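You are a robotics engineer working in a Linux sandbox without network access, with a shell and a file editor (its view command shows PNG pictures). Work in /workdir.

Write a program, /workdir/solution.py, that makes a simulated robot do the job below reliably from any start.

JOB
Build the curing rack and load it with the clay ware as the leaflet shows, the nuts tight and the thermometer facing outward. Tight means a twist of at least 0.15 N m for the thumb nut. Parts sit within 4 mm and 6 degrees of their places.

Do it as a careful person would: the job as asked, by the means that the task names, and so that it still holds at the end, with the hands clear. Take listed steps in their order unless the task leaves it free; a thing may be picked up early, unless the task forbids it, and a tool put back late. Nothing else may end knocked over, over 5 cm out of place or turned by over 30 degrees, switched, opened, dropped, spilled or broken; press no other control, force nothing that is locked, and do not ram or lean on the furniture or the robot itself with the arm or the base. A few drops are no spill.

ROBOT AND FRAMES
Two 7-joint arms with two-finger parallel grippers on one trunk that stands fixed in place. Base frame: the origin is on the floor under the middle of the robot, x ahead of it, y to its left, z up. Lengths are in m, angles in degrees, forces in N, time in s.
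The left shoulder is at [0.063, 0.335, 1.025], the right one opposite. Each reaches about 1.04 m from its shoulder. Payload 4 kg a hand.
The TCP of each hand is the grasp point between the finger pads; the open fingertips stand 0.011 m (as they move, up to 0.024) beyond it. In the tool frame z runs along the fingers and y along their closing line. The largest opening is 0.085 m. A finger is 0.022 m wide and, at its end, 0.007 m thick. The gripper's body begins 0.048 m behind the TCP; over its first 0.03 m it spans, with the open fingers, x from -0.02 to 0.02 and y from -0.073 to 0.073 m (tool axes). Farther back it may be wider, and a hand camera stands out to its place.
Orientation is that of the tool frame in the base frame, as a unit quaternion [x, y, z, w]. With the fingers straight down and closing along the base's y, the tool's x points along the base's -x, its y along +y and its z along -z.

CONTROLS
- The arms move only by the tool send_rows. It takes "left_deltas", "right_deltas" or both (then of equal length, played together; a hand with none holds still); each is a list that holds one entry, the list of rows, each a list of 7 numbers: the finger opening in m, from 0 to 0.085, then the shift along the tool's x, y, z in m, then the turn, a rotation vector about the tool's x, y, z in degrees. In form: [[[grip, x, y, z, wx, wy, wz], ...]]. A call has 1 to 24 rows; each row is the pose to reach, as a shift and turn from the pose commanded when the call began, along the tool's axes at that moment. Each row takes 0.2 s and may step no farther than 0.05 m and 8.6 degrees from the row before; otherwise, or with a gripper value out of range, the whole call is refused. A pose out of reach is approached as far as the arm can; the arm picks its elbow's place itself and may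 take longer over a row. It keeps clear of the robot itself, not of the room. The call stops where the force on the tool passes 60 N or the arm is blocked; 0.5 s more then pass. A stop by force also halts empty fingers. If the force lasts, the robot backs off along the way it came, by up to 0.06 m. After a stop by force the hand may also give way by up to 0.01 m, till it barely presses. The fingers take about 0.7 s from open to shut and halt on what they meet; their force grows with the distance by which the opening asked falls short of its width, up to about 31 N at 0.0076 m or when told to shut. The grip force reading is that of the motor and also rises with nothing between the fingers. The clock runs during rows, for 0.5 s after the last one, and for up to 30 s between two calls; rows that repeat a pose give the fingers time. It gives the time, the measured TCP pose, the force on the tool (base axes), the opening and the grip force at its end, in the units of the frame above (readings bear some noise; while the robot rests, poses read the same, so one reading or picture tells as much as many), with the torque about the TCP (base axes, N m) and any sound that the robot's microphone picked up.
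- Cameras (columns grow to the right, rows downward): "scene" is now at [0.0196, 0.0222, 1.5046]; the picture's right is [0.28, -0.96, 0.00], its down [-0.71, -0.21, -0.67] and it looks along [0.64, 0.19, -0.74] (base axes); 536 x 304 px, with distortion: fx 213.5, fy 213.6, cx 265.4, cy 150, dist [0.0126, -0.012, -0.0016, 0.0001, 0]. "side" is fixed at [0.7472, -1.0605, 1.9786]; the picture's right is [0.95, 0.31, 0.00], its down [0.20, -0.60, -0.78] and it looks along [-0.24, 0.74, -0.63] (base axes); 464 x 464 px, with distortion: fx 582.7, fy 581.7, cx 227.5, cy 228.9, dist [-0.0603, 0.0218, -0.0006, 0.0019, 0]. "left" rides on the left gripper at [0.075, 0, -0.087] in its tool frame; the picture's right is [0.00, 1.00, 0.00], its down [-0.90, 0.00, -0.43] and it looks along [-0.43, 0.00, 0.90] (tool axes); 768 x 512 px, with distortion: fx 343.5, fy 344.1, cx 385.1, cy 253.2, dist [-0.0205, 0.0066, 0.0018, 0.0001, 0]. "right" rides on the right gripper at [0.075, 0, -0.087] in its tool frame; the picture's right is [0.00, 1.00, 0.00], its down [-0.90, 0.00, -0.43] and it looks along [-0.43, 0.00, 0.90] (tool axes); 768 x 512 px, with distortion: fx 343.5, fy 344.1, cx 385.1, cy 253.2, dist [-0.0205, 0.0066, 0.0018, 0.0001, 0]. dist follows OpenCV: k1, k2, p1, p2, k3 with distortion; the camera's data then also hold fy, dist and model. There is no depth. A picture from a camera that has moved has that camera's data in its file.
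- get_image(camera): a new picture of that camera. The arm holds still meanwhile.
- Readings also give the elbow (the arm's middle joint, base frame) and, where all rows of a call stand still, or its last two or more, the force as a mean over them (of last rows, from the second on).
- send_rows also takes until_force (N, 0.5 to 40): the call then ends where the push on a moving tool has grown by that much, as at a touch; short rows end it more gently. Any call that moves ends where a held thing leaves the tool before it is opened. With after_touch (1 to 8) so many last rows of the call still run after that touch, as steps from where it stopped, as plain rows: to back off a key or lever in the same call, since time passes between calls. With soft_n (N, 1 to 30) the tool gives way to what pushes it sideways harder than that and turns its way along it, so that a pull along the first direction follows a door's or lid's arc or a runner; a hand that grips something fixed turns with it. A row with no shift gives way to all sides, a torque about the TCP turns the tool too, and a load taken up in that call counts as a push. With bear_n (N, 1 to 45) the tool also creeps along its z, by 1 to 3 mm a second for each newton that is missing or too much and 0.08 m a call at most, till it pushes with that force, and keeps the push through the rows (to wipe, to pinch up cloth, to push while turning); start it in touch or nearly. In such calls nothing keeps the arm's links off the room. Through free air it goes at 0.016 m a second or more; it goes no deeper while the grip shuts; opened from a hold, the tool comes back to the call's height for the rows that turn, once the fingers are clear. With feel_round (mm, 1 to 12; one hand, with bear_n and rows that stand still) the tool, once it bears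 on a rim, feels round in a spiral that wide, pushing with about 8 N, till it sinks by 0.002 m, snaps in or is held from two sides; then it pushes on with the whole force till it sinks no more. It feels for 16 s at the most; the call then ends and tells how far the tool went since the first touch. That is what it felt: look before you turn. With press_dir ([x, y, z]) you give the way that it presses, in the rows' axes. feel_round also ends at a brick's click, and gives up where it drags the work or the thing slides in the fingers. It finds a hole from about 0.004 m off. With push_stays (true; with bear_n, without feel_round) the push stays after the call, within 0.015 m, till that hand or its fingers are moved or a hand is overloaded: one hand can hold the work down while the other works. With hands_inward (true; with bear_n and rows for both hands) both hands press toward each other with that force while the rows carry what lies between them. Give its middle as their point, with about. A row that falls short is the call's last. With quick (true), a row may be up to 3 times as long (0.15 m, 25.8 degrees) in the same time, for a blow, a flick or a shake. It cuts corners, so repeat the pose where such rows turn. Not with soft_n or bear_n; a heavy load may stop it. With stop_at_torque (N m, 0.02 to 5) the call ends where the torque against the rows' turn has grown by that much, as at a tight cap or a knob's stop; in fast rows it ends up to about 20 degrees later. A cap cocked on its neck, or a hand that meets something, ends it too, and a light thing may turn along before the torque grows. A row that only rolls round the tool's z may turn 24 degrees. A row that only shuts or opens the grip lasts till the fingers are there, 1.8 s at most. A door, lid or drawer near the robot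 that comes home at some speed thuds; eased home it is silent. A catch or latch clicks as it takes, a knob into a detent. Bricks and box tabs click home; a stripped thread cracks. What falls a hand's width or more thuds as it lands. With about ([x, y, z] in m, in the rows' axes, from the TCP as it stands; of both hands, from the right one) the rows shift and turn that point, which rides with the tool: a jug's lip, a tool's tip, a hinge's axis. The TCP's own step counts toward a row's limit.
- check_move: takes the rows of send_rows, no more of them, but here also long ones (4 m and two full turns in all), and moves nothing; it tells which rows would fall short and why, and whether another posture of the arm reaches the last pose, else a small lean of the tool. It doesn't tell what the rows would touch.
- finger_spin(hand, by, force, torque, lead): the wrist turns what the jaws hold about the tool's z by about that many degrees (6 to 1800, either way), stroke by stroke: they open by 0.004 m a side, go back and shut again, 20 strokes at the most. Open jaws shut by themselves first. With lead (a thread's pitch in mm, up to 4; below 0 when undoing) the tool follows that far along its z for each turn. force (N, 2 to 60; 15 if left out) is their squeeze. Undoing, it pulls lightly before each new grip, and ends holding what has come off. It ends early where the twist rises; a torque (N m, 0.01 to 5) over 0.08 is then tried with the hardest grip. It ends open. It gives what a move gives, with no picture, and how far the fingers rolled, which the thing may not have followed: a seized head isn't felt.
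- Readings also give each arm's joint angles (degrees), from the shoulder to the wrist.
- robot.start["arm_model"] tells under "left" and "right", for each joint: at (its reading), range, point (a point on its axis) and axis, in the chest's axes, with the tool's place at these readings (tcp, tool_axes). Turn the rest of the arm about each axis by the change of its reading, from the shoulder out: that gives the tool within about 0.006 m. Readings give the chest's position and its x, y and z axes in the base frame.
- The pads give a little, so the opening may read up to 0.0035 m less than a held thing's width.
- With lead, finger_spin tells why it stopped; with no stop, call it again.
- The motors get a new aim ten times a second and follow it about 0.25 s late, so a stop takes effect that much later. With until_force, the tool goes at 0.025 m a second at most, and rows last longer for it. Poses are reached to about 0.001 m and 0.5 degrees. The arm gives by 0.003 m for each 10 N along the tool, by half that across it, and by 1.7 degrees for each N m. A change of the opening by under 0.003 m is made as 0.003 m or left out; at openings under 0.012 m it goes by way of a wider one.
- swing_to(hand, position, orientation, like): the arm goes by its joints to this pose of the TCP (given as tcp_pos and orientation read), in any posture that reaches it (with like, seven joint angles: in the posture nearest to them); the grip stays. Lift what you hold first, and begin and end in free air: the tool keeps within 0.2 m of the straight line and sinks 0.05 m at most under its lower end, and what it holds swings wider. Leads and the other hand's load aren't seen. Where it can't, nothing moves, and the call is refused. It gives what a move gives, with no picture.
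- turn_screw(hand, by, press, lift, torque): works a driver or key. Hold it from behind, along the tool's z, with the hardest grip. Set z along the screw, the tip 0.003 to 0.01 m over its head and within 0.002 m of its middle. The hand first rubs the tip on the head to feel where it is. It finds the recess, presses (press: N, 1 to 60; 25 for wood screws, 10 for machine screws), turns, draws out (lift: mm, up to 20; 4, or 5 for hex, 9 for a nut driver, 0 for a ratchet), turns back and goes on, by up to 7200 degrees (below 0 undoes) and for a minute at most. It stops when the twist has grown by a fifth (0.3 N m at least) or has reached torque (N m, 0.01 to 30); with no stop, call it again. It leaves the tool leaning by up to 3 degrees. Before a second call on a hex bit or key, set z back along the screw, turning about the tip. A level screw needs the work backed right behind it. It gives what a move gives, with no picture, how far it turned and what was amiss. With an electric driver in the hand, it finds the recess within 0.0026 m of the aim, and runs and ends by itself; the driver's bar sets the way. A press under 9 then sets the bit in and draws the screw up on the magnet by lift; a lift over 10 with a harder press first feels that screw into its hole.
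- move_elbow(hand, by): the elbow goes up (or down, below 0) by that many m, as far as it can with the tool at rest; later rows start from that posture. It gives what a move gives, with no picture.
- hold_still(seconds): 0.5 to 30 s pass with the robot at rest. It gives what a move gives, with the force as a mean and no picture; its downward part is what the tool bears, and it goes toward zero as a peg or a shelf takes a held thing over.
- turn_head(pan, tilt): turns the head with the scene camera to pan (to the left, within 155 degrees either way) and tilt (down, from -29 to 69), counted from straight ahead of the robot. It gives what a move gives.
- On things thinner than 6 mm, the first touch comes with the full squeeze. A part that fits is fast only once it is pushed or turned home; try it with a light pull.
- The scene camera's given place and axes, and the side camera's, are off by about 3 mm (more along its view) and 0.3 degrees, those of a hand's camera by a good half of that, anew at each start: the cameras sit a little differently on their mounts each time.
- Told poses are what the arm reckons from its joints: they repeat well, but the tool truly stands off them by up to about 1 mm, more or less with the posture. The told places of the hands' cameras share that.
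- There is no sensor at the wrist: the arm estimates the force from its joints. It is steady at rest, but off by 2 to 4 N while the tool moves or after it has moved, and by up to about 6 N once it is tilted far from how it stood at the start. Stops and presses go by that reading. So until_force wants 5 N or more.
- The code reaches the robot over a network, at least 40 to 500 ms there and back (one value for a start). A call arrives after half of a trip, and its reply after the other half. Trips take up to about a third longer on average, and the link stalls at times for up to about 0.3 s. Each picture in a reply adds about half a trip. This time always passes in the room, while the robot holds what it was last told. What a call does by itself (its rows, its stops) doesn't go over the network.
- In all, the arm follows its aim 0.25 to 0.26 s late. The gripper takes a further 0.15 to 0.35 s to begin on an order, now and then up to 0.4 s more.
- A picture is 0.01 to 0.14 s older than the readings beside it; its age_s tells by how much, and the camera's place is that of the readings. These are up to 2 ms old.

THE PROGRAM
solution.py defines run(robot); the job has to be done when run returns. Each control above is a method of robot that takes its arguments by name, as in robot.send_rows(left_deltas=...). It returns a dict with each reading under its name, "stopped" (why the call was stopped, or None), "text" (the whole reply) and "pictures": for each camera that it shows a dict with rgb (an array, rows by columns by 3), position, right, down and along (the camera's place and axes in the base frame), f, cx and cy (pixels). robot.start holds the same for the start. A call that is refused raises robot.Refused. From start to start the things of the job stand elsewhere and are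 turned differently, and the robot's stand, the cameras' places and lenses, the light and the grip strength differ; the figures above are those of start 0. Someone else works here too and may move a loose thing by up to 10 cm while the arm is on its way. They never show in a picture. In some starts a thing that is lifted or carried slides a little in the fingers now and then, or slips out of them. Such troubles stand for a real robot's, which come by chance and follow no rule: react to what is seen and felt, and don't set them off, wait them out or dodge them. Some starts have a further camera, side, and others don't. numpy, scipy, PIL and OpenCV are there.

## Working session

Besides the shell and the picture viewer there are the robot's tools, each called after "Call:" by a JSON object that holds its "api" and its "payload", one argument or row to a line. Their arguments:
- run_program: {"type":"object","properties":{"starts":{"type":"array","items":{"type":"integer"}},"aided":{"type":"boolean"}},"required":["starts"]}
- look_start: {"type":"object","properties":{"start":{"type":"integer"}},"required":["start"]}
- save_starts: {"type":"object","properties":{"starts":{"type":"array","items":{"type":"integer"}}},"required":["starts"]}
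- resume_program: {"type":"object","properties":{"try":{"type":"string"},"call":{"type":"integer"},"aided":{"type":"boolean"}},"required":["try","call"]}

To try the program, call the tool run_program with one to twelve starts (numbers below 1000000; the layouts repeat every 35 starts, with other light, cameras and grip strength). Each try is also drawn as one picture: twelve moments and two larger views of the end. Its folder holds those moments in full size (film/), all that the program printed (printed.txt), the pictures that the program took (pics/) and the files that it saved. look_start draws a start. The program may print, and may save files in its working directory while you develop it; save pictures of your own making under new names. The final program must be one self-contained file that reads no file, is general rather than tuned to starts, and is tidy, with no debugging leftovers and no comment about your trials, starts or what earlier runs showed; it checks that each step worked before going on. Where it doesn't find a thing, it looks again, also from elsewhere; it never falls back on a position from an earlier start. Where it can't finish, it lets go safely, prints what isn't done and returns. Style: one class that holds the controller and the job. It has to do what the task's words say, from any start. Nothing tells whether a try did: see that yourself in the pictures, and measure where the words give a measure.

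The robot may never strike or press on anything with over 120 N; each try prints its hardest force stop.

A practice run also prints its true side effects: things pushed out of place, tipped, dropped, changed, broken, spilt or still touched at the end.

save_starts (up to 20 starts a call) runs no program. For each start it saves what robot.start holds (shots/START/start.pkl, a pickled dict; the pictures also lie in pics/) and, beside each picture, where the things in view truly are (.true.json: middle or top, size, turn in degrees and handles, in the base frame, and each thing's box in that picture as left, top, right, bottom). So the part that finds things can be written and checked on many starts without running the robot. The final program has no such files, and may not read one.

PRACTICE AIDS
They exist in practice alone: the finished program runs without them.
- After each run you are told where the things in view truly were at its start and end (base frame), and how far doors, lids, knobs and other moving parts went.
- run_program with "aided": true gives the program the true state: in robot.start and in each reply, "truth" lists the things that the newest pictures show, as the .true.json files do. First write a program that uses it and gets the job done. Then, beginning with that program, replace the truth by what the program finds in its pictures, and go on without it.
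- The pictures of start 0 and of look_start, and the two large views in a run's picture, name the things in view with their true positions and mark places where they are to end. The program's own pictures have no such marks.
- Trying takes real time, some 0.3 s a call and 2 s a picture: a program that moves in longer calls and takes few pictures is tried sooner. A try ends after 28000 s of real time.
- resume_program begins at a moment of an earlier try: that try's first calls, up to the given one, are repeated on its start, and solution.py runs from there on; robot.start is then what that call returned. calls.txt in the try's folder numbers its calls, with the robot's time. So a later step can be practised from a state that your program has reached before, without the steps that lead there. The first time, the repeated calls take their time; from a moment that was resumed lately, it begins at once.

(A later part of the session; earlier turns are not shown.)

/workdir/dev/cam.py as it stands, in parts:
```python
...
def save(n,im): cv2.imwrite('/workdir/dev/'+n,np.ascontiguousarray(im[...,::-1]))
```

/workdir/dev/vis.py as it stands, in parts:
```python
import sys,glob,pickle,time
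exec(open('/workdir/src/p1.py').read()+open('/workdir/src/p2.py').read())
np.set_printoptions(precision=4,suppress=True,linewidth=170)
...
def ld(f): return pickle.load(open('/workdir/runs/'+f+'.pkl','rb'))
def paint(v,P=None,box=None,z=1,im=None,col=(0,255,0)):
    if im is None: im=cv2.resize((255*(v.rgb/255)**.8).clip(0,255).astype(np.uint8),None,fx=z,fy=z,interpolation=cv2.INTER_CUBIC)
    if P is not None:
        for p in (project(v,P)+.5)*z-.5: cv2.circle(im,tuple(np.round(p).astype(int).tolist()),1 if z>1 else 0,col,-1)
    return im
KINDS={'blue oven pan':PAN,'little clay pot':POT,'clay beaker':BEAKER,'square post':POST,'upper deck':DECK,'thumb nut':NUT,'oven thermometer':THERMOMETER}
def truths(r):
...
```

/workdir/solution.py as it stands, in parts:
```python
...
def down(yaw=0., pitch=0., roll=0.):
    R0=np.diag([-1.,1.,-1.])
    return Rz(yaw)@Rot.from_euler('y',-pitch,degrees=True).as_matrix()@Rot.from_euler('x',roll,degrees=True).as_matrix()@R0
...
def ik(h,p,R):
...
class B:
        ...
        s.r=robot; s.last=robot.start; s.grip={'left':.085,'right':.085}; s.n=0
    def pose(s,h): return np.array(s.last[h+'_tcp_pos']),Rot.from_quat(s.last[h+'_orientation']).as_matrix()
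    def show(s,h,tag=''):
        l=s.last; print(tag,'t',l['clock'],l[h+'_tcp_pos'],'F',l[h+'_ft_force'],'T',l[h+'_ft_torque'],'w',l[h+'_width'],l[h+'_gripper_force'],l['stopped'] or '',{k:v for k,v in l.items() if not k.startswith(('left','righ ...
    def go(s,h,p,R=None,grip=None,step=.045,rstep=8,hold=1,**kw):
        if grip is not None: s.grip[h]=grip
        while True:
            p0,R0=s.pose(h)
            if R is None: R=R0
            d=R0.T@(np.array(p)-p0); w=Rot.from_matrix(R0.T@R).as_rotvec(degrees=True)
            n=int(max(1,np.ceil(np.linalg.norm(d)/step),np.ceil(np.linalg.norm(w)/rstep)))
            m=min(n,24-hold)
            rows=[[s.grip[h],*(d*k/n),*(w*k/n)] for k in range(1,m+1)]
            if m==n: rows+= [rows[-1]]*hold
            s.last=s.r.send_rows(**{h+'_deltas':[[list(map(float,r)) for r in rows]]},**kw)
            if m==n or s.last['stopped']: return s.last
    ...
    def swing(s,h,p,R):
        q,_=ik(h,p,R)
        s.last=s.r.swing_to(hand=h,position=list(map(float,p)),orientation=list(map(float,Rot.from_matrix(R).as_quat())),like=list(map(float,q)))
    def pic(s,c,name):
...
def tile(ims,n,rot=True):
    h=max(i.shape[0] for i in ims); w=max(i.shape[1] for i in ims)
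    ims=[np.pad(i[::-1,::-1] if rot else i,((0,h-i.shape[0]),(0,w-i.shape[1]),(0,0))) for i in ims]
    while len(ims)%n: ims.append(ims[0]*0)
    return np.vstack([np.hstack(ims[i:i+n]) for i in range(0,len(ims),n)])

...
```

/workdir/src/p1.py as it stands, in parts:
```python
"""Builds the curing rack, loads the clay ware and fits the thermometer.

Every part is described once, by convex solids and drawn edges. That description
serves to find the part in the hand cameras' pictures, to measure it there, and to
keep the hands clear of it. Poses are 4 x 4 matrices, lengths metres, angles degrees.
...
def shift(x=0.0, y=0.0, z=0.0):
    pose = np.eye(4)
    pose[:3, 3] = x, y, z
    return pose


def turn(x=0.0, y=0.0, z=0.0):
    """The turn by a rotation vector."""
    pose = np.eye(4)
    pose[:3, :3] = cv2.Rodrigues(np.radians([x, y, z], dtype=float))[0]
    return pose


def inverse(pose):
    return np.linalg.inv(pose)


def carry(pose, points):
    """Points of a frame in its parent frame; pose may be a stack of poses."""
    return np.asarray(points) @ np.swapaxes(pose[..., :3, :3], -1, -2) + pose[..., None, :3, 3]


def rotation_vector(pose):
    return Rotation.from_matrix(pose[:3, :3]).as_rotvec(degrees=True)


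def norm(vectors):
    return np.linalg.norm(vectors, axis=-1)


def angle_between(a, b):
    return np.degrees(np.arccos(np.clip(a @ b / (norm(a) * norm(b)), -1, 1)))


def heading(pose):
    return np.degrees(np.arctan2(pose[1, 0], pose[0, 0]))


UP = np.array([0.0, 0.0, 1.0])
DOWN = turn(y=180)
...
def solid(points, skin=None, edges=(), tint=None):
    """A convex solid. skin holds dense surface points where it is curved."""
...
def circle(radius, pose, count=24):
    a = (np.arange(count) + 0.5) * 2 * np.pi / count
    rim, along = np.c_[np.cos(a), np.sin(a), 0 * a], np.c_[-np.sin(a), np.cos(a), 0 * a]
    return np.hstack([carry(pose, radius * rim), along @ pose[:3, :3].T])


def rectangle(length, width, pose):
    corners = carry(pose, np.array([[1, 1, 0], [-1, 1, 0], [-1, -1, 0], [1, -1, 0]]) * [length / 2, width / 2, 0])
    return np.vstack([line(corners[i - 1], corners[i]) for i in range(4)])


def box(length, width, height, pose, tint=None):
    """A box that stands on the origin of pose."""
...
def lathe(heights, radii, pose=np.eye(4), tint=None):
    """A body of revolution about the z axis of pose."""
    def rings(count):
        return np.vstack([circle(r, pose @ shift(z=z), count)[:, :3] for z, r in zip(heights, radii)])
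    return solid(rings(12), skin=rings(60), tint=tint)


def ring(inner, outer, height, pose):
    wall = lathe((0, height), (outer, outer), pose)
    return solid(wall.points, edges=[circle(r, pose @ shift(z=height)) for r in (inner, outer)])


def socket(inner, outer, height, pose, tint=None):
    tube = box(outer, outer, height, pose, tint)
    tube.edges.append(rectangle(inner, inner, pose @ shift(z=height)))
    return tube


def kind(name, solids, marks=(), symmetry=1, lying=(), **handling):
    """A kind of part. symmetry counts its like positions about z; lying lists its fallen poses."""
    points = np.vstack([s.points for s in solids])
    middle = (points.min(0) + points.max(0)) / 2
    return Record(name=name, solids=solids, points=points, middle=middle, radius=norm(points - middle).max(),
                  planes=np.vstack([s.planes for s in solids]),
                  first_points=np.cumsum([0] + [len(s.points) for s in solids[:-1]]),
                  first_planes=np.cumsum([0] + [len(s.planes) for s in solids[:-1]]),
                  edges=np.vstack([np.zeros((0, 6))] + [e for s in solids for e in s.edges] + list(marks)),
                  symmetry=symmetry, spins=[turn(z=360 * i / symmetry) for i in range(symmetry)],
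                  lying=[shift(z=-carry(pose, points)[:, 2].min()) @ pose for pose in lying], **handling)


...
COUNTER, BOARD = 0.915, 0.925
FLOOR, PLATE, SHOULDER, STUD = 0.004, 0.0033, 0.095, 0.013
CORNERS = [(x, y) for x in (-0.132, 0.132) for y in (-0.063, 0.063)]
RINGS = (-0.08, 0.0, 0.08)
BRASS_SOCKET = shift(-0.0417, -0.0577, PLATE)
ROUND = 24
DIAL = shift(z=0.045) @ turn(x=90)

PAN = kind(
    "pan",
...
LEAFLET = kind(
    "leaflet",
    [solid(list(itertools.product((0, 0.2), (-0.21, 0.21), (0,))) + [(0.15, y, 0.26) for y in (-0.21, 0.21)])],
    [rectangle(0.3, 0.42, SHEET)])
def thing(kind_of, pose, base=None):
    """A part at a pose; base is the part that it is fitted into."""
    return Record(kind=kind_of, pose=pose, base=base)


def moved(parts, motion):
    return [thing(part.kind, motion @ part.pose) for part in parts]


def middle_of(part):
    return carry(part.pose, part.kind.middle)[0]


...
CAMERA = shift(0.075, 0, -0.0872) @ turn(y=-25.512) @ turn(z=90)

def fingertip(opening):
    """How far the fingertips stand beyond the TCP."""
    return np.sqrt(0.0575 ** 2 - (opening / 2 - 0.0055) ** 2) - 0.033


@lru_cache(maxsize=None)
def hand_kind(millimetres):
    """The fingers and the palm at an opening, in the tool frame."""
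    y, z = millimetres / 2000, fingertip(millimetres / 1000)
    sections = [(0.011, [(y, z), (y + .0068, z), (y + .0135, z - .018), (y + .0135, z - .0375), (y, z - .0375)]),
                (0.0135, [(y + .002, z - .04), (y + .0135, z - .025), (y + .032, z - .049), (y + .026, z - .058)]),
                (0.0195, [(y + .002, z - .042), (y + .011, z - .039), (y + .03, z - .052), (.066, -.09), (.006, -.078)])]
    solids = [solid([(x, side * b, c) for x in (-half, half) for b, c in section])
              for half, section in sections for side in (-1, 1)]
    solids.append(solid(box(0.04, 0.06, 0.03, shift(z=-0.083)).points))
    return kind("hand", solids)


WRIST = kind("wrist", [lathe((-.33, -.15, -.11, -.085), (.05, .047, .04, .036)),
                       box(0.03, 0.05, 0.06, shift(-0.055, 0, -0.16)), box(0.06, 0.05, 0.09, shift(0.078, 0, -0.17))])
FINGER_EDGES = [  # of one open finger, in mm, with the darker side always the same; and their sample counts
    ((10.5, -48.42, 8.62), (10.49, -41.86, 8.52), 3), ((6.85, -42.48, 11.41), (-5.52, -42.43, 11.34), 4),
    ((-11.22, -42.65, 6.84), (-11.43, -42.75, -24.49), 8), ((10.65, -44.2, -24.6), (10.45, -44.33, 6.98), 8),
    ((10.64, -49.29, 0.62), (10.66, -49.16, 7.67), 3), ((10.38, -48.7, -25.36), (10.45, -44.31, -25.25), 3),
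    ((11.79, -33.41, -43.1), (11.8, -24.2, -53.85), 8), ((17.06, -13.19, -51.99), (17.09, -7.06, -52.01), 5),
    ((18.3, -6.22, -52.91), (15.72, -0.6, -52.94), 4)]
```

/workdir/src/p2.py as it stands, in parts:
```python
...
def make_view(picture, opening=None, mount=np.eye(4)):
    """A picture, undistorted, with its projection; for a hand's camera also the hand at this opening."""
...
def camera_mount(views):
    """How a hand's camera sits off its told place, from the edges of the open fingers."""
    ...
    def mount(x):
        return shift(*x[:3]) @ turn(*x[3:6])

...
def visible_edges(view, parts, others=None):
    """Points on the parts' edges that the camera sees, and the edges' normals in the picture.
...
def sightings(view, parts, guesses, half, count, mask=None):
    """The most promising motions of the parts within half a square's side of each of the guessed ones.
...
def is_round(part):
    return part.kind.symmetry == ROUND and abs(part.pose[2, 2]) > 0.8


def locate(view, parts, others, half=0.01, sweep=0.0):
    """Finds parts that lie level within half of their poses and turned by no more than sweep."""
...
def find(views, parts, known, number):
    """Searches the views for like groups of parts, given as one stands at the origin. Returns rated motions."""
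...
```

```bash
cd /workdir; python3 - <<'E'
s=open('src/p1.py').read()
a=s.index('PAN = kind('); b=s.index('SHEET = ')
s=s[:a]+'''
def fingertip(opening):
    """How far the fingertips stand beyond the TCP."""
    return np.sqrt(0.0575 ** 2 - (opening / 2 - 0.0055) ** 2) - 0.033


def handling(width, opening, height, depth, pitches, entry, hover, spins=(0,), rolls=(0,), spare=0.002):
    """How a part is gripped: across width, at height, depth behind the fingertips, these keeping spare over its foot.

    The hand looks at it from hover above the grip. It first meets its seat entry above its final height."""
    grips = [shift(z=height) @ turn(z=spin) @ turn(x=roll) @ turn(y=pitch) @ DOWN @ shift(z=depth - fingertip(width))
             for spin in spins for roll in rolls for pitch in pitches]
    return dict(width=width, opening=opening, grips=grips, entry=entry, hover=hover, spare=spare)


POST_HOLDER = kind("holder", [socket(0.0152, 0.0232, 0.02, np.eye(4))])
STEM_HOLDER = kind("holder", [socket(0.0112, 0.0192, 0.014, np.eye(4))])
PAN = kind(
    "pan",
    [box(0.3, 0.165, FLOOR, np.eye(4), "blue")]
    + [socket(0.0147, 0.0208, 0.024, shift(x, y, FLOOR)) for x, y in CORNERS]
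    + [ring(0.0262, 0.03, 0.005, shift(x, 0, FLOOR)) for x in RINGS]
    + [solid(box(0.3, 0.002, 0.0136, shift(y=y)).points) for y in (-0.0815, 0.0815)]
    + [solid(box(0.002, 0.165, 0.0136, shift(x=x)).points) for x in (-0.149, 0.149)],
    [rectangle(0.3, 0.165, shift(z=0.0136))], symmetry=2)
POT = kind(
    "pot",
    [lathe((0, .006, .015, .025, .033, .042, .055, .0595), (.0236, .027, .0315, .0355, .0348, .0313, .029, .028),
           tint="dark")],
    symmetry=ROUND, lying=[turn(y=95), turn(y=180)],
    **handling(0.071, 0.085, 0.028, 0.012, range(-40, 41, 10), entry=0.005, hover=0.06))
BEAKER = kind(
    "beaker",
    [lathe((0, .006, .015, .025, .035, .045, .0515), (.018, .0202, .0237, .0254, .0263, .0265, .0256), tint="dark")],
    symmetry=ROUND, lying=[turn(y=85), turn(y=180)],
    **handling(0.0525, 0.07, 0.04, 0.016, range(-40, 41, 10), entry=0.0052, hover=0.055))
POST = kind(
    "post",
    [box(0.014, 0.014, SHOULDER, np.eye(4)),
     lathe((0, .01, .012, STUD), (.003, .003, .0022, .0005), shift(z=SHOULDER)),
     solid(box(0.013, 0.013, 0.002, shift(z=SHOULDER - 0.002)).points, tint="steel")],
    symmetry=4, lying=[turn(y=90)], holder=POST_HOLDER,
    **handling(0.014, 0.04, 0.06, 0.012, range(-40, 41, 10), entry=0.024, hover=0.075))
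DECK = kind(
    "deck",
    [box(0.301, 0.165, PLATE, np.eye(4)), socket(0.0107, 0.017, 0.013, BRASS_SOCKET, "brass")]
    + [ring(0.0222, 0.026, 0.0052, shift(x, 0, PLATE)) for x in RINGS]
    + [box(0.17, 0.002, 0.0132, shift(0, y, PLATE)) for y in (-0.0815, 0.0815)]
    + [box(0.003, 0.048, 0.0287, shift(x, 0, PLATE)) for x in (-0.149, 0.149)],
    [circle(0.0044, shift(x, y, PLATE), 12) for x, y in CORNERS]
    + [circle(0.0036, shift(x, y, PLATE), 10) for x in (-0.042, 0.042) for y in (0.022, 0.05)],
    **handling(0.052, 0.066, PLATE, 0, (0,), entry=STUD, hover=0.06, spins=(90, -90), spare=PLATE + 0.0002))
NUT = kind(
    "nut",
    [lathe((0.004, 0.0148), (0.0128, 0.0128), tint="brass"), solid(lathe((0, 0.004), (0.007, 0.007)).points)],
    [circle(0.0128, shift(z=0.0148)), circle(0.003, shift(z=0.0148), 12)],
    symmetry=ROUND, lying=[turn(y=90), turn(y=180)],
    **handling(0.0256, 0.038, 0.009, 0.006, (0, 15, -15, 25, -25), entry=0.0045, hover=0.055, spare=0.003))
THERMOMETER = kind(
    "thermometer",
    [lathe((-0.007, 0.007), (0.022, 0.022), DIAL, "steel"), box(0.01, 0.01, 0.024, np.eye(4))],
    [circle(r, DIAL @ shift(z=z)) for r, z in ((0.022, 0.007), (0.022, -0.007), (0.0194, 0.0075))]
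    + [circle(0.0014, DIAL @ shift(z=0.0075), 8)],
    lying=[turn(x=90), turn(x=-90)], holder=STEM_HOLDER,
    **handling(0.044, 0.06, 0.045, 0.012, range(-40, 41, 10), entry=0.013, hover=0.055, spins=(90, -90), rolls=(0, 20, -20)))
'''+s[b:]
s=s.replace('''def fingertip(opening):
    """How far the fingertips stand beyond the TCP."""
    return np.sqrt(0.0575 ** 2 - (opening / 2 - 0.0055) ** 2) - 0.033


@lru''','@lru')
s=s.replace("lying=(), **handling):","lying=(), holder=None, **more):").replace("for pose in lying], **handling)","for pose in lying],\n                  holder=holder, **more)")
open('src/p1.py','w').write(s)
E
cat > src/p3.py <<'E'
# ----------------------------------------------------------------------- arms

SIDES = {"left": 1, "right": -1}
REACH, UPPER_ARM, FOREARM = 0.722, 0.4208, 0.3143


def wrist_of(hand, tool):
    """The way from the shoulder to the wrist."""
    return tool[:3, 3] - 0.3095 * tool[:3, 2] - (0.06, 0.33 * SIDES[hand], 1.025)


def bearing(vector):
    return np.degrees(np.arctan2(vector[1], vector[0]))


def joint_angles(hand, tool):
    """The arm's joint angles for a tool pose, with the elbow up."""
    wrist, side = wrist_of(hand, tool), SIDES[hand]
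    elbow = np.arccos(np.clip((wrist @ wrist - UPPER_ARM ** 2 - FOREARM ** 2) / (2 * UPPER_ARM * FOREARM), -1, 1))
    lean = np.arccos(wrist[2] / norm(wrist)) - np.arctan2(FOREARM * np.sin(elbow), UPPER_ARM + FOREARM * np.cos(elbow))
    rest = (turn(z=bearing(wrist)) @ turn(y=np.degrees(lean + elbow))).T @ tool
    return np.degrees([-side * np.radians(bearing(wrist)), lean, 0, elbow, side * np.arctan2(rest[1, 2], rest[0, 2]),
                       np.arccos(np.clip(rest[2, 2], -1, 1)), side * np.arctan2(-rest[2, 1], rest[2, 0])])


def strain(hand, tool):
    """How awkward a tool pose is for the arm; infinite where it is out of range."""
    span, tilt = norm(wrist_of(hand, tool)), angle_between(tool[:3, 2], -UP)
    if not 0.36 < span < REACH or tilt > 62:
        return np.inf
    bend, roll = np.abs(joint_angles(hand, tool)[5:])
    if bend > 112 or roll > 160:
        return np.inf
    return (max(span - 0.64, 0) / 0.08) ** 2 + (roll / 160) ** 4 + (tilt / 45) ** 2


def within_reach(hand, tool):
    """The pose, drawn level toward the shoulder as far as the arm's length demands."""
    wrist = wrist_of(hand, tool)
    excess = norm(wrist[:2]) - np.sqrt(max((REACH + 0.004) ** 2 - wrist[2] ** 2, 0))
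    return shift(*(-max(excess, 0) * wrist[:2] / norm(wrist[:2]))) @ tool


def tilt_and_yaw(hand, tool):
    """Splits a tool's turn into a tilt and a yaw that is counted within the last joint's range."""
    axis = np.cross(-UP, tool[:3, 2])
    tilt = axis / (norm(axis) + 1e-12) * angle_between(-UP, tool[:3, 2])
    ahead = bearing(wrist_of(hand, tool))
    return np.r_[tilt, ahead + (heading(turn(*-tilt) @ tool @ DOWN) - ahead) % 360]


def glide(hand, start, goal, stride=0.03):
    """Poses along a straight way on which the last joint stays within its range."""
    a, b = (np.r_[pose[:3, 3], tilt_and_yaw(hand, pose)] for pose in (start, goal))
    count = int(np.ceil(max(norm(b[:3] - a[:3]) / stride, norm(b[3:] - a[3:]) / 6.5, 1)))
    return [shift(*p[:3]) @ turn(*p[3:6]) @ turn(z=p[6]) @ DOWN for p in np.linspace(a, b, count + 1)[1:]]


def gap(a, b):
    """A lower bound of the distance between two parts."""
    def beyond(one, other):
        points = carry(inverse(other.pose) @ one.pose, one.kind.points)
        heights = np.minimum.reduceat(points @ other.kind.planes[:, :3].T + other.kind.planes[:, 3], one.kind.first_points)
        return np.maximum.reduceat(heights, other.kind.first_planes, 1)

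    rough = norm(middle_of(a) - middle_of(b)) - a.kind.radius - b.kind.radius
    return rough if rough > 0.02 else np.maximum(beyond(a, b), beyond(b, a).T).min()


def clearance(body, obstacles):
    return min([1.0] + [gap(a, b) for a in body for b in obstacles])


def lowest(part):
    return carry(part.pose, part.kind.points)[:, 2].min()


def hand_body(opening):
    return [thing(hand_kind(round(opening * 1000)), np.eye(4)), thing(WRIST, np.eye(4))]


def crowding(tool, kind_of, obstacles):
    """How tight the hand stands among the obstacles around a part of this kind; infinite if it would touch."""
    body = moved(hand_body(kind_of.opening), tool)
    room = min(clearance(body[:1], obstacles), clearance(body[1:], obstacles) - 0.006, lowest(body[1]) - BOARD - 0.02)
    return np.inf if room < 0.0015 else (max(0.01 - room, 0) / 0.008) ** 2


def easiest(hand, tools, kind_of, obstacles):
    """The cost and the index of the best of these tool poses for taking or leaving a part."""
    strains = [max(strain(hand, tool), strain(hand, shift(z=kind_of.hover) @ tool)) for tool in tools]
    best = (np.inf, 0)
    for i in np.argsort(strains):
        if strains[i] >= best[0]:
            break
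        best = min(best, (strains[i] + crowding(tools[i], kind_of, obstacles), i))
    return best


def grasp_on(part, grip):
    """The tool pose of a grip on the part, raised so that the fingertips clear what the part rests on."""
    tool = part.pose @ grip
    fingers = thing(hand_kind(round(part.kind.width * 1000)), tool)
    floor = part.pose[2, 3] if part.pose[2, 2] > 0.99 else lowest(part)
    return shift(z=max(floor + part.kind.spare - lowest(fingers), 0)) @ tool


def stroke_range(hand, nut_pose, grip, obstacles):
    """The longest clockwise stroke of the hand about an upright nut: its first yaw and its length."""
    yaws = np.arange(0, -720, -10)
    tools = [nut_pose @ turn(z=yaw) @ grip for yaw in yaws[:36]]
    free = [strain(hand, tool) < np.inf and crowding(tool, NUT, obstacles) < np.inf for tool in tools]
    lengths = [len(list(itertools.takewhile(bool, (free + free)[i:i + 36]))) for i in range(36)]
    return yaws[np.argmax(lengths)], 10 * (max(lengths) - 1)


def route(hand, start, goal, body, obstacles):
    """Poses from start to goal: up, across at the lowest height that is clear, and down."""
    def at(pose, height, back):
        return shift(-back, 0, height - pose[2, 3]) @ pose

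    floor = max(start[2, 3], goal[2, 3])
    choices = [(height, back) for height in np.arange(floor, max(floor + 0.01, 1.26), 0.015) for back in (0, 0.08, 0.16)]
    best = (-np.inf, [])
    for height, back in sorted(choices, key=lambda choice: choice[0] + choice[1] / 2):
        corners = [start, at(start, height, 0), at(start, height, back), at(goal, height, back), at(goal, height, 0), goal]
        legs = [glide(hand, a, b) for a, b in zip(corners, corners[1:]) if not np.allclose(a, b)]
        path, room = [], 1.0
        for pose in itertools.chain(*legs):
            path.append(within_reach(hand, pose))
            if min(norm(path[-1][:2, 3] - end[:2, 3]) + norm(rotation_vector(inverse(end) @ pose)) / 100
                   for end in (start, goal)) > 0.004:
                room = min(room, clearance(moved(body, path[-1]), obstacles), 1.0 if norm(wrist_of(hand, pose)) > 0.33 else -1.0)
            if room <= best[0]:
                break
        if room > best[0]:
            best = (room, path)
        if room > 0.012:
            break
    return best[1]


def overlook(x, y, height=1.33):
    """The tool pose whose camera looks straight down from here."""
    return shift(x, y, height) @ turn(z=-90) @ turn(x=180) @ inverse(CAMERA)


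E
cat > src/p4.py <<'E'
# ------------------------------------------------------------------------ job

LOOKOUTS = {"left": [(0.42, 0.12), (0.42, 0.46), (0.62, 0.46)], "right": [(0.42, -0.2), (0.6, -0.3)]}
STOCK = [(PAN, 1, "left"), (DECK, 1, "left"), (POT, 3, "right"), (BEAKER, 3, "right"), (NUT, 4, "right"),
         (POST, 4, "left"), (THERMOMETER, 1, "right")]
SURE = 0.95
TOUCH = 6.0


class Job:
    """The controller and the job. A step that fails raises RuntimeError and is tried anew."""

    def __init__(self, robot):
        self.robot, self.state = robot, dict(robot.start)
        self.opening = {hand: 0.085 for hand in SIDES}
        self.mount = {hand: np.eye(4) for hand in SIDES}
        self.things, self.seats, self.load = [], [], None

    # -------------------------------------------------------------- controller

    def order(self, control, **arguments):
        """Calls a control and keeps its readings. Returns why it stopped, if it did."""
        reply = getattr(self.robot, control)(**arguments)
        self.state.update(reply)
        if self.load:
            self.load.part.pose = self.tool(self.load.hand) @ inverse(self.load.grip)
        return reply["stopped"]

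    def tool(self, hand):
        pose = shift(*self.state[hand + "_tcp_pos"])
        pose[:3, :3] = Rotation.from_quat(self.state[hand + "_orientation"]).as_matrix()
        return pose

    def send(self, hand, rows, **options):
        return self.order("send_rows", **{hand + "_deltas": [np.asarray(rows, float).tolist()]}, **options)

    def follow(self, hand, path, **options):
        """Moves the tool through the poses. Returns why it stopped, if it did."""
        path = list(path)
        while path:
            back, last, rows = inverse(self.tool(hand)), np.zeros(6), []
            while path and len(rows) < 23 and norm(last[3:]) < 110:
                pose = back @ path[0]
                step = np.r_[pose[:3, 3], rotation_vector(pose)] - last
                excess = max(norm(step[:3]) / 0.045, norm(step[3:]) / 8.4, 1)
                last = last + step / excess
                rows.append([self.opening[hand], *last])
                path = path[1:] if excess == 1 else path
            stopped = self.send(hand, rows + rows[-1:] * (not path), **options)
            if stopped:
                return stopped
        return None

    def nudge(self, hand, motion, **options):
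        return self.follow(hand, [motion @ self.tool(hand)], **options)

    def jaws(self, hand, opening):
        self.opening[hand] = opening
        self.send(hand, [[opening] + [0] * 6] * 2)

    def swing(self, hand, goal):
        self.order("swing_to", hand=hand, position=goal[:3, 3].tolist(), like=joint_angles(hand, goal).tolist(),
                   orientation=Rotation.from_matrix(goal[:3, :3]).as_quat().tolist())

    def travel(self, hand, goal):
        """Brings the tool to the goal over everything in the way, with the other arm put aside."""
        for other in SIDES:
            if other != hand and norm(self.tool(other)[:2, 3] - self.parking(other)[:2, 3]) > 0.03:
                self.drive(other, self.parking(other))
        self.drive(hand, goal)

    def drive(self, hand, goal):
        body = hand_body(max(self.state[hand + "_width"], self.opening[hand]))
        if self.load and self.load.hand == hand:
            body.append(thing(self.load.part.kind, inverse(self.load.grip)))
        obstacles = self.besides([self.load.part] if self.load else [])
        stopped = self.follow(hand, route(hand, self.tool(hand), goal, body, obstacles))
        self.check_load()
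        if stopped:
            raise RuntimeError(f"the {hand} arm was stopped on its way: {stopped}")
        miss = inverse(self.tool(hand)) @ within_reach(hand, goal)
        if norm(miss[:3, 3]) > 0.008 or norm(rotation_vector(miss)) > 3:
            self.follow(hand, [within_reach(hand, shift(z=0.08) @ self.tool(hand))])
            self.swing(hand, within_reach(hand, shift(z=0.08) @ goal))
            self.follow(hand, glide(hand, self.tool(hand), goal))
            self.check_load()

    @staticmethod
    def parking(hand):
        return overlook(0.36, 0.55 * SIDES[hand])

    def check_load(self):
        if self.load and abs(self.state[self.load.hand + "_width"] - self.load.part.kind.width) > 0.007:
            raise RuntimeError(f"the {self.load.part.kind.name} is not in the fingers as it should be")

    def picture(self, camera):
        return self.robot.get_image(camera=camera)["pictures"][camera]

    def look(self, hand):
        view = make_view(self.picture(hand), self.state[hand + "_width"], self.mount[hand])
        if self.load and self.load.hand == hand:
            self.load.part.pose = view.tool @ inverse(self.load.grip)
        return view

    # ------------------------------------------------------------ what is where

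    def besides(self, parts):
        return [other for other in self.things if all(other is not part for part in parts)]

    def family(self, part):
        """The part and all that is joined with it."""
        def root(one):
            return root(one.base) if one.base else one
        return [part] + [other for other in self.besides([part]) if root(other) is root(part)]

    def displace(self, part, motion):
        for member in self.family(part):
            member.pose = motion @ member.pose

    def survey(self):
        """Calibrates the hands' cameras and finds all parts."""
        views = {}
        for hand, lookouts in LOOKOUTS.items():
            self.swing(hand, self.parking(hand))
        scene = make_view(self.picture("scene"))
        for hand, lookouts in LOOKOUTS.items():
            pictures = []
            for x, y in lookouts:
                self.travel(hand, overlook(x, y))
                pictures.append(self.picture(hand))
            self.mount[hand] = camera_mount([make_view(picture) for picture in pictures])
            views[hand] = [make_view(picture, 0.085, self.mount[hand]) for picture in pictures]
        leaflet = [thing(LEAFLET, shift(z=COUNTER))]
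        guesses = [shift(0.65, 0.1) @ turn(z=yaw) for yaw in range(-20, 21, 4)]
        for guess in sightings(scene, leaflet, guesses, 0.3, 1):
            result = locate(scene, moved(leaflet, guess), [], 0.03, 4)
            self.things += moved(leaflet, result.motion @ guess)
        for kind_of, number, side in STOCK:
            number -= self.collect(views[side], kind_of, number)
            number -= self.collect(views["left"] + views["right"], kind_of, number) if number else 0
            if number:
                raise RuntimeError(f"{number} of the {kind_of.name}s can't be found")

    def collect(self, views, kind_of, number):
        """Adds up to so many parts of a kind that the views show standing. Returns their number."""
        pose = shift(z=COUNTER if kind_of is PAN else BOARD)
        group = [thing(one, pose) for one in (kind_of, kind_of.holder) if one]
        found = [moved(group, motion) for rating, motion in find(views, group, self.things, number)[:number] if rating > SURE]
        for parts in found:
            parts[0].base = parts[1] if kind_of.holder else None
            self.things += parts
        return len(found)

    def examine(self, view, part):
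        """Measures a part that is at rest about where it is known to be. Tells whether it is there."""
        group = self.family(part) if part.base and part.base.kind is part.kind.holder else [part]
        others = self.besides(group)
        best = locate(view, group, others, 0.012, 15 if part.kind.radius < 0.1 else 4)
        if len(group) == 1:
            spin = 0 if is_round(part) else 3
            free = fit(view, moved(group, best.motion), others, [0.004, 0.004, 0.008, 8, 8, spin], (6, 5, 4, 3, 2, 2))
            pose = free.motion @ best.motion @ part.pose
            level = min(self.levels(part), key=lambda height: abs(height - pose[2, 3]))
            flat = shift(*(carry(pose, part.kind.middle)[0, :2]), level) @ turn(z=heading(pose))
            best = fit(view, [thing(part.kind, flat)], others, [0.003, 0.003, 0.0005, 0, 0, spin], (4, 3, 2, 2))
            best.motion = best.motion @ flat @ inverse(part.pose)
            if free.quality > best.quality + 0.08:
                best = Record(**{**vars(free), "motion": pose @ inverse(part.pose)})
        if best.quality < SURE or best.share < 0.25:
            return False
        for member in group:
            member.pose = best.motion @ member.pose
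        return True

    def levels(self, part):
        """The heights of what a part may stand on."""
        return [COUNTER, BOARD] + [(seat.host.pose @ seat.offset)[2, 3] for seat in self.seats if seat.kind is part.kind]

    def seek(self, part):
        """Looks for a part from above, first around where it was, until it is found."""
        group = self.family(part) if part.kind is PAN else [part]
        known, views = self.besides(group), []
        x, y = part.pose[:2, 3]
        spots = [(hand, spot) for hand, lookouts in LOOKOUTS.items() for spot in lookouts]
        spots.sort(key=lambda entry: norm(np.subtract(entry[1], (x - 0.1, y))))
        for hand, spot in [("left" if y > 0 else "right", (x - 0.14, y))] + spots:
            self.travel(hand, overlook(*spot))
            views.append(self.look(hand))
            upright = shift(z=COUNTER if part.kind is PAN else BOARD)
            rated = [(rating, motion @ stance) for stance in [upright] + [upright @ pose for pose in part.kind.lying]
                     for rating, motion in find(views[-2:], moved(group, stance @ inverse(part.pose)), known, 1)]
            rating, pose = max(rated + [(0, None)], key=lambda pair: pair[0])
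            if rating > SURE:
                if part.kind is not PAN:
                    part.base = None
                self.displace(part, pose @ inverse(part.pose))
                return
        raise RuntimeError(f"the {part.kind.name} can't be found")

    def measure_seat(self, view, seat):
        """Measures the rack around a seat. Tells whether it is there."""
        guides = [seat.host] if seat.kind is not NUT else [part for part in self.things if part.kind is DECK]
        guides += [part for part in self.family(seat.host) if part.kind is POST] if seat.kind is DECK else []
        result = locate(view, guides, self.besides(guides), 0.012, 4)
        if result.quality < 0.8:
            return False
        self.displace(seat.host, result.motion)
        pivot = shift(*(seat.host.pose @ seat.offset)[:3, 3])
        self.displace(seat.host, fit(view, guides, self.besides(guides), [0.002, 0.002, 0.0005, 0, 0, 0.5], (2, 2), pivot,
                                     1.0 if seat.kind is DECK else 0.05).motion)
        return True

    def measure_load(self, view):
        """Measures how the held part sits in the fingers."""
        part = self.load.part
        pivot = view.tool @ shift(z=fingertip(part.kind.width) - 0.01)
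        result = fit(view, [part], [], [0.001, 0.0004, 0.001, 0.5, 2, 0.5], (4, 3, 2, 2), pivot)
        part.pose = result.motion @ part.pose
        self.load.grip = inverse(part.pose) @ view.tool
        return result.quality > 0.6

    # ----------------------------------------------------------------- planning

    def plan(self, part, goal, onto_stud=False):
        """The easiest way for one hand to take the part and leave it at the goal."""
        kind_of, obstacles = part.kind, self.besides([part])
        best = Record(cost=np.inf)
        for hand, grip in itertools.product(SIDES, kind_of.grips):
            grasps = [grasp_on(part, spin @ grip) for spin in kind_of.spins]
            cost, i = easiest(hand, grasps, kind_of, obstacles)
            if cost < best.cost:
                more, spin = self.plan_release(hand, kind_of, inverse(part.pose) @ grasps[i], goal, obstacles, onto_stud)
                if cost + more < best.cost:
                    best = Record(cost=cost + more, hand=hand, grip=kind_of.spins[i] @ grip, spin=spin)
        return best

    @staticmethod
    def plan_release(hand, kind_of, grip, goal, obstacles, onto_stud):
        """The cost of leaving a part in this grip at the goal, and the best of its like positions there."""
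        if onto_stud:
            yaw, length = stroke_range(hand, goal @ shift(z=-0.004), grip, obstacles)
            return (np.inf if length < 90 else 1500 / length - 4.5), turn(z=yaw)
        cost, i = easiest(hand, [goal @ spin @ grip for spin in kind_of.spins], kind_of, obstacles)
        return cost, kind_of.spins[i]

    def free_spots(self, part):
        """Poses on the counter in front of the robot where the part can be set down for a while."""
        spots = [shift(x, y, COUNTER) for x in (0.33, 0.28) for y in (0, -0.08, 0.08, -0.16, 0.16)]
        return [spot for spot in spots if clearance([thing(part.kind, spot)], self.besides([part])) > 0.019
                and all(norm(spot[:2, 3] - other.pose[:2, 3]) > 0.08 for other in self.besides([part]))]

    # ------------------------------------------------------------- manipulation

    def pick(self, part, hand, grip):
        """Takes the part. Tells whether it was where it was expected."""
        kind_of = part.kind
        self.opening[hand] = kind_of.opening
        self.travel(hand, shift(z=kind_of.hover) @ grasp_on(part, grip))
        if not self.examine(self.look(hand), part):
            self.seek(part)
            return False
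        grasp = grasp_on(part, grip)
        self.follow(hand, [shift(z=kind_of.hover - 0.01) @ grasp])
        for _ in range(3):
            stopped = self.follow(hand, [grasp], until_force=TOUCH + 2)
            view = self.look(hand)
            if stopped or not self.examine(view, part):
                self.nudge(hand, shift(z=kind_of.hover))
                return False
            error = grasp_on(part, grip) @ inverse(view.tool)
            grasp = error @ self.tool(hand)
            if norm(grasp[:3, 3] - self.tool(hand)[:3, 3]) < 0.001 and norm(rotation_vector(error)) < 3:
                break
        self.jaws(hand, 0.0)
        held = inverse(view.tool) @ part.pose
        held[1, 3] -= (inverse(view.tool) @ grasp_on(part, grip))[1, 3]
        self.load, part.base = Record(part=part, hand=hand, grip=inverse(held)), None
        self.check_load()
        self.follow(hand, glide(hand, self.tool(hand), shift(z=kind_of.entry + 0.015) @ self.tool(hand), 0.01))
        self.check_load()
        return True

    def release(self):
        """Opens the fingers and draws the hand up clear of the part."""
        part, hand = self.load.part, self.load.hand
        self.load = None
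        self.jaws(hand, part.kind.opening)
        self.follow(hand, glide(hand, self.tool(hand), within_reach(hand, shift(z=part.kind.hover) @ self.tool(hand)), 0.015))

    def set_down(self, goal):
        """Leaves the held part on the counter."""
        hand = self.load.hand
        self.travel(hand, shift(z=0.02) @ goal @ self.load.grip)
        self.measure_load(self.look(hand))
        self.follow(hand, [shift(z=0.015) @ goal @ self.load.grip])
        self.nudge(hand, shift(z=-0.02), until_force=TOUCH)
        self.release()

    def align(self, seat, spin):
        """Brings the held part just above its seat, by sight."""
        part, hand = self.load.part, self.load.hand

        def goal(height):
            return shift(z=part.kind.entry + height) @ seat.host.pose @ seat.offset @ spin

        self.travel(hand, goal(0.02) @ self.load.grip)
        for attempt in range(6):
            view = self.look(hand)
            if not self.measure_seat(view, seat):
                self.seek(self.pan)
                self.travel(hand, goal(0.02) @ self.load.grip)
                continue
            self.measure_load(view)
            error = goal(0.003) @ inverse(part.pose)
            offset, angle = carry(error, part.pose[:3, 3])[0] - part.pose[:3, 3], norm(rotation_vector(error))
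            if offset[2] > -0.003 and norm(offset[:2]) < 0.0005 and angle < (0.25 if part.kind is DECK else 1.2):
                return
            if norm(offset[:2]) > 0.003:
                self.nudge(hand, shift(z=-min(offset[2], 0)) @ error)
            elif norm(offset) < 0.0015:
                error = shift(*(part.pose[:3, 3] + 0.6 * offset)) @ turn(*0.6 * rotation_vector(error)) @ shift(*-part.pose[:3, 3])
            self.follow(hand, [error @ view.tool @ inverse(view.tool) @ self.tool(hand)] if norm(offset[:2]) <= 0.003
                        else [shift(z=min(offset[2], 0)) @ self.tool(hand)])
            self.check_load()

    def insert(self, seat, spin):
        """Lowers the held part into its seat."""
        part, hand = self.load.part, self.load.hand

        def proud():
            return part.pose[2, 3] - (seat.host.pose @ seat.offset)[2, 3]

        for attempt in range(3):
            self.align(seat, spin)
            self.nudge(hand, shift(z=-proud() - 0.004), until_force=TOUCH)
            self.check_load()
            if proud() > 0.5 * part.kind.entry and part.kind is not DECK:
                self.send(hand, [[0] * 7] * 3, bear_n=10, feel_round=3, press_dir=(-self.tool(hand)[2, :3]).tolist())
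                self.check_load()
            if proud() < 0.5 * part.kind.entry:
                return
            self.nudge(hand, shift(z=0.008))
        raise RuntimeError(f"the {part.kind.name} doesn't go into its seat")

    def fill(self, seat, part):
        """Takes the part to the seat, by way of the counter if no hand can do it in one go."""
        goal = seat.host.pose @ seat.offset
        plan = self.plan(part, goal, part.kind is NUT)
        for spot in self.free_spots(part)[:2] if plan.cost > 4 else []:
            first, here = self.plan(part, spot), part.pose
            part.pose = spot
            second, part.pose = self.plan(part, goal, part.kind is NUT), here
            if first.cost + second.cost + 1 < plan.cost:
                if self.pick(part, first.hand, first.grip):
                    self.set_down(spot @ first.spin)
                return
        if plan.cost == np.inf:
            raise RuntimeError(f"no hand can bring the {part.kind.name} to its seat")
        if not self.pick(part, plan.hand, plan.grip):
            return
        self.insert(seat, plan.spin)
        if part.kind is NUT:
            self.screw_down(seat)
        self.release()
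        view = self.look(plan.hand)
        if self.measure_seat(view, seat) and self.examine(view, part) and self.sits(part, seat):
            seat.part, part.base = part, seat.host

    @staticmethod
    def sits(part, seat):
        error = inverse(seat.host.pose @ seat.offset) @ part.pose
        return norm(error[:2, 3]) < 0.003 and error[2, 3] < 0.003 and angle_between(error[:3, 2], UP) < 4

    def roll(self, hand, angle, axis, sink=0.0, **options):
        """Turns the hand clockwise about the upright through the axis point. Returns the stop and the angle made."""
        start = self.tool(hand)
        if angle_between(start[:3, 2], -UP) < 4:
            count = int(np.ceil(abs(angle) / (15 if options.get("bear_n") else 23)))
            rows = [[self.opening[hand], 0, 0, sink * i / count, 0, 0, angle * i / count] for i in range(1, count + 1)]
            stopped = self.send(hand, rows + rows[-1:], **options)
        else:
            steps = np.linspace(0, 1, int(abs(angle) / 7) + 2)[1:]
            stopped = self.follow(hand, [shift(*axis[:2], -sink * t) @ turn(z=-angle * t) @ shift(*-axis[:2]) @ start
                                         for t in steps], **options)
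        made = (np.sign(angle) * -heading(self.tool(hand) @ inverse(start)) + 20) % 360 - 20
        return stopped, made

    def screw_down(self, seat):
        """Turns the nut that sits on the stud's end until it is tight."""
        nut, hand, grip = self.load.part, self.load.hand, self.load.grip
        axis = nut.pose[:3, 3]
        _, stroke = stroke_range(hand, seat.host.pose @ seat.offset @ shift(z=-0.004), grip, self.besides([nut]))
        stroke = min(stroke, 300)
        stopped, made = self.roll(hand, stroke, axis, bear_n=5, press_dir=(-self.tool(hand)[2, :3]).tolist())
        total, stops = made, 0
        self.load = None
        while total < 3200 and stops < 2:
            self.jaws(hand, NUT.opening)
            tips = lowest(thing(hand_kind(26), self.tool(hand)))
            self.nudge(hand, shift(z=(seat.host.pose @ seat.offset)[2, 3] - min(total, 2100) / 360e3 + 0.0032 - tips))
            self.roll(hand, -made, axis)
            self.jaws(hand, 0.0)
            stopped, made = self.roll(hand, stroke, axis, stroke / 360e3, stop_at_torque=0.22)
            total, stops = total + made, stops + 1 if stopped else 0
        nut.pose = seat.host.pose @ seat.offset @ shift(z=-0.0053)
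        self.load = Record(part=nut, hand=hand, grip=inverse(nut.pose) @ self.tool(hand))

    def recover(self):
        """Gets the hands empty and clear after a step has failed."""
        if self.load:
            part, hand = self.load.part, self.load.hand
            if self.state[hand + "_width"] < part.kind.width - 0.007:
                self.release()
                self.seek(part)
            else:
                spot = self.free_spots(part)[0]
                self.set_down(spot @ self.plan_release(hand, part.kind, self.load.grip, spot, self.besides([part]), False)[1])

    # ---------------------------------------------------------------------- job

    def step(self, kind_of, places, hand):
        """Fills the seats at these places, the farthest from the hand first."""
        seats = [Record(kind=kind_of, host=host, offset=offset, part=None) for host, offset in places]
        self.seats += seats
        for seat in sorted(seats, key=lambda one: -norm(wrist_of(hand, one.host.pose @ one.offset @ DOWN))):
            for attempt in range(8):
                loose = [part for part in self.things if part.kind is kind_of and all(part is not one.part for one in seats)]
                part = min(loose, key=lambda one: min(norm(one.pose[:2, 3] - (seat.host.pose @ seat.offset)[:2, 3]) * 10,
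                                                      one.pose[0, 3]))
                try:
                    self.fill(seat, part)
                except (RuntimeError, self.robot.Refused) as trouble:
                    print(f"trying again: {trouble}")
                    self.recover()
                if seat.part:
                    break
            else:
                raise RuntimeError(f"a {kind_of.name} is not in its place")
        return [seat.part for seat in seats]

    def build(self):
        self.survey()
        self.pan = pan = next(part for part in self.things if part.kind is PAN)
        self.step(POT, [(pan, shift(x, 0, FLOOR)) for x in RINGS], "right")
        posts = self.step(POST, [(pan, shift(x, y, FLOOR)) for x, y in CORNERS], "left")
        facing = turn(z=0 if pan.pose[:3, 1] @ wrist_of("right", pan.pose @ DOWN) > 0 else 180)
        deck, = self.step(DECK, [(pan, shift(z=FLOOR + SHOULDER) @ facing)], "left")
        self.step(NUT, [(post, shift(z=SHOULDER + PLATE + 0.0053)) for post in posts], "right")
        self.step(BEAKER, [(deck, shift(x, 0, PLATE)) for x in RINGS], "right")
        self.step(THERMOMETER, [(deck, BRASS_SOCKET)], "right")

    def run(self):
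        try:
            self.build()
        except (RuntimeError, self.robot.Refused) as trouble:
            print(f"not done: {trouble}")
        for hand in SIDES:
            self.drive(hand, self.parking(hand))


def run(robot):
    Job(robot).run()
E
cat > dev/hooks.py <<'E'


# ---- development hooks
import pickle, time, traceback
np.set_printoptions(precision=4, suppress=True, linewidth=200)
LOG = open("log.txt", "w", buffering=1)
NAMES = {'pan': 'blue oven pan', 'pot': 'little clay pot', 'beaker': 'clay beaker', 'post': 'square post', 'deck': 'upper deck', 'nut': 'thumb nut', 'thermometer': 'oven thermometer'}
DEV = Record(truth=[], pics=0, calls=0, depth=0, t0=time.process_time(), job=None, stop=None)
def say(*a):
    print(f"{DEV.job.state['clock']:7.1f} c{DEV.calls:<4d}" + ' ' * DEV.depth, *a, file=LOG)
def brief(p):
    m = middle_of(p)
    return f"{p.kind.name}({m[0]:.4f},{m[1]:.4f},{m[2]:.4f} y{heading(p.pose):.1f} t{angle_between(p.pose[:3, 2], UP):.1f})"
def versus(p):
    L = [t for t in DEV.truth if t['name'] == NAMES.get(p.kind.name)]
    if not L:
        return brief(p)
    t = min(L, key=lambda t: norm(middle_of(p) - t['centre']))
    e = (middle_of(p) - t['centre']) * 1000
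    per = 360 / p.kind.symmetry
    return brief(p) + f" err[{e[0]:.1f},{e[1]:.1f},{e[2]:.1f}" + (f" y{(heading(p.pose) - t['yaw'] + per / 2) % per - per / 2:.1f}" if per > 20 else '') + f" T{t['tilt']}]"
def wrap(name, show=None):
    inner = getattr(Job, name)
    def outer(self, *a, **k):
        DEV.job = self
        if show is None:
            say(name, *[brief(x) if hasattr(x, 'pose') else x for x in a if hasattr(x, 'pose') or isinstance(x, str)])
        DEV.depth += 1
        try:
            r = inner(self, *a, **k)
        except Exception as e:
            DEV.depth -= 1
            if not getattr(e, 'told', 0):
                say('!!', name, repr(e)); e.told = 1
            raise
        DEV.depth -= 1
        if show:
            text = show(self, r, *a, **k)
            if text: say(name, text)
        return r
    setattr(Job, name, outer)
def show_order(self, r, control, **k):
    DEV.calls += 1
    hand = k.get('hand') or ('left' if 'left_deltas' in k else 'right')
    opts = {a: b for a, b in k.items() if not a.endswith('deltas') and a not in ('position', 'orientation', 'like', 'press_dir')}
    heard = self.state.pop('heard', None)
    if opts or r or heard:
        s = self.state
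        return f"{control} {opts} -> {r} {heard or ''} z{s[hand + '_tcp_pos'][2]} F{s[hand + '_ft_force']} Tz{s[hand + '_ft_torque'][2]} w{s[hand + '_width']}"
def picture(self, camera):
    r = self.robot.get_image(camera=camera)
    DEV.calls += 1; DEV.pics += 1
    old, DEV.truth = DEV.truth, r.get('truth', [])
    p = r['pictures'][camera]
    cv2.imwrite(f"v{DEV.pics:03d}.jpg", p['rgb'][..., 2::-1], [cv2.IMWRITE_JPEG_QUALITY, 98, cv2.IMWRITE_JPEG_SAMPLING_FACTOR, cv2.IMWRITE_JPEG_SAMPLING_FACTOR_444])
    index = {id(t): i for i, t in enumerate(self.things)}
    pickle.dump(dict(pic={k: v for k, v in p.items() if k != 'rgb'}, truth=DEV.truth, camera=camera, call=DEV.calls, mount=self.mount.get(camera),
                     state={k: v for k, v in self.state.items() if k not in ('pictures', 'text', 'truth')},
                     things=[([n for n, k in globals().items() if k is t.kind][0], t.pose, index.get(id(t.base))) for t in self.things],
                     seats=[(s.kind.name.upper(), index[id(s.host)], s.offset, index.get(id(s.part))) for s in self.seats],
                     mounts=self.mount, opening=self.opening,
                     load=self.load and (index[id(self.load.part)], self.load.hand, self.load.grip)), open(f"v{DEV.pics:03d}.pkl", 'wb'))
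    return p
Job.picture = picture
_fit = fit
def fit(*a, **k):
    r = _fit(*a, **k); DEV.last = r
    return r
for name in ('pick', 'release', 'set_down', 'insert', 'screw_down', 'seek', 'recover'):
    wrap(name)
wrap('order', show_order)
wrap('survey', lambda self, r: '\n'.join([''] + ['     ' + brief(p) for p in self.things if p.kind.name != 'holder']))
wrap('examine', lambda self, r, view, part: f"v{DEV.pics} {r} {versus(part)} q{DEV.last.quality:.2f} s{DEV.last.share:.2f}")
wrap('measure_seat', lambda self, r, view, seat: f"v{DEV.pics} {r} {versus(seat.host)} q{DEV.last.quality:.2f}")
wrap('measure_load', lambda self, r, view: f"v{DEV.pics} {r} {versus(self.load.part)} q{DEV.last.quality:.2f} in{(inverse(self.load.grip) @ np.r_[self.load.part.kind.middle, 1])[:3] * 1000}")
wrap('roll', lambda self, r, hand, angle, *a, **k: angle > 0 and f"{angle:.0f} made {r[1]:.0f}")
wrap('fill', lambda self, r, seat, part: f"{'SEATED' if seat.part else 'open'} {versus(part)} cpu {time.process_time() - DEV.t0:.0f}")
_run = run
def run(robot):
    try:
        _run(robot)
    except Exception:
        print(traceback.format_exc()[-1500:]); print(traceback.format_exc(), file=LOG)
    print('end', DEV.job.state['clock'], 'pics', DEV.pics, 'cpu', round(time.process_time() - DEV.t0))
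E
cat > mk.sh <<'E'
#!/bin/bash
cd /workdir; cat src/p1.py src/p2.py src/p3.py src/p4.py > solution.py
for f in "$@"; do cat dev/$f.py >> solution.py; done
python3 -c "import ast;ast.parse(open('solution.py').read())"
E
chmod +x mk.sh; sed -i "s#open('/workdir/src/p2.py').read())#open('/workdir/src/p2.py').read()+open('/workdir/src/p3.py').read()+open('/workdir/src/p4.py').read())#" dev/vis.py
cd dev; cat > t8.py <<'E'
from t6 import *
T=overlook(.42,.46); print(T, (T@CAMERA)); print(joint_angles('left',T),lib.ik('left',T[:3,3],T[:3,:3]),tilt_and_yaw('left',T))
T=shift(.5,-.2,1)@turn(z=50)@turn(y=20)@DOWN; print(joint_angles('right',T),lib.ik('right',T[:3,3],T[:3,:3])); print(abs(glide('right',overlook(.4,-.4),T)[-1]-T).max())
ims=[]
for st in (37,40,43,49,50,52,54,57,59,62,66,68):
    scene=make_view(ld(f'018_start{st}/scene')['pic'])
    leaflet = [thing(LEAFLET, shift(z=COUNTER))]
    guesses = [shift(0.65, 0.1) @ turn(z=yaw) for yaw in range(-20, 21, 4)]
    for guess in sightings(scene, leaflet, guesses, 0.3, 1):
        r = locate(scene, moved(leaflet, guess), [], 0.03, 4); p=moved(leaflet,r.motion@guess); print(st,p[0].pose[:3,3],round(heading(p[0].pose),1),round(r.quality,2))
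    ims.append(paint(scene,visible_edges(scene,p)[0],z=2)[60:400,300:750])
save('a.png',tile(ims,4,False))
E
python3 t8.py
```

```text
[[ 0.9025 -0.      0.4307  0.3899]
 [ 0.     -1.     -0.      0.46  ]
 [ 0.4307  0.     -0.9025  1.219 ]
 [ 0.      0.      0.      1.    ]] [[ 0.   -1.   -0.    0.42]
 [-1.   -0.   -0.    0.46]
 [ 0.    0.   -1.    1.33]
 [ 0.    0.    0.    1.  ]]
[-33.4786  -9.9987   0.      89.1951 -13.9868  79.4141  33.4514] (array([-33.4786,  -9.9987,   0.    ,  89.1951, -13.9868,  79.4141,  33.4514]), np.float64(0.5287465628498492)) [ -0.    -25.512   0.    180.   ]
[  22.5627   35.6426    0.       68.3761    9.0879   93.8347 -153.3809] (array([  22.5627,   35.6426,    0.    ,   68.3761,    9.0879,   93.8347, -153.3809]), np.float64(0.6110108014155902))
9.59399226729829e-13
37 [0.6758 0.1761 0.9153] 0.5 1.58
40 [0.6678 0.1707 0.9151] 3.2 1.39
43 [0.6717 0.0758 0.9153] 0.2 1.47
49 [ 0.6572 -0.0213  0.9149] -0.6 1.66
50 [ 0.669  -0.0229  0.9151] -0.5 1.22
52 [0.6675 0.1267 0.9152] 0.8 1.57
54 [0.7127 0.0258 0.9154] -0.2 1.68
57 [ 0.718  -0.0193  0.9153] 0.3 1.64
59 [0.6631 0.0747 0.9152] 1.0 1.45
62 [0.6637 0.0785 0.9152] 0.2 1.59
66 [0.7278 0.0253 0.9151] 0.6 1.35
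68 [0.6618 0.0755 0.9153] 0.6 1.49
```

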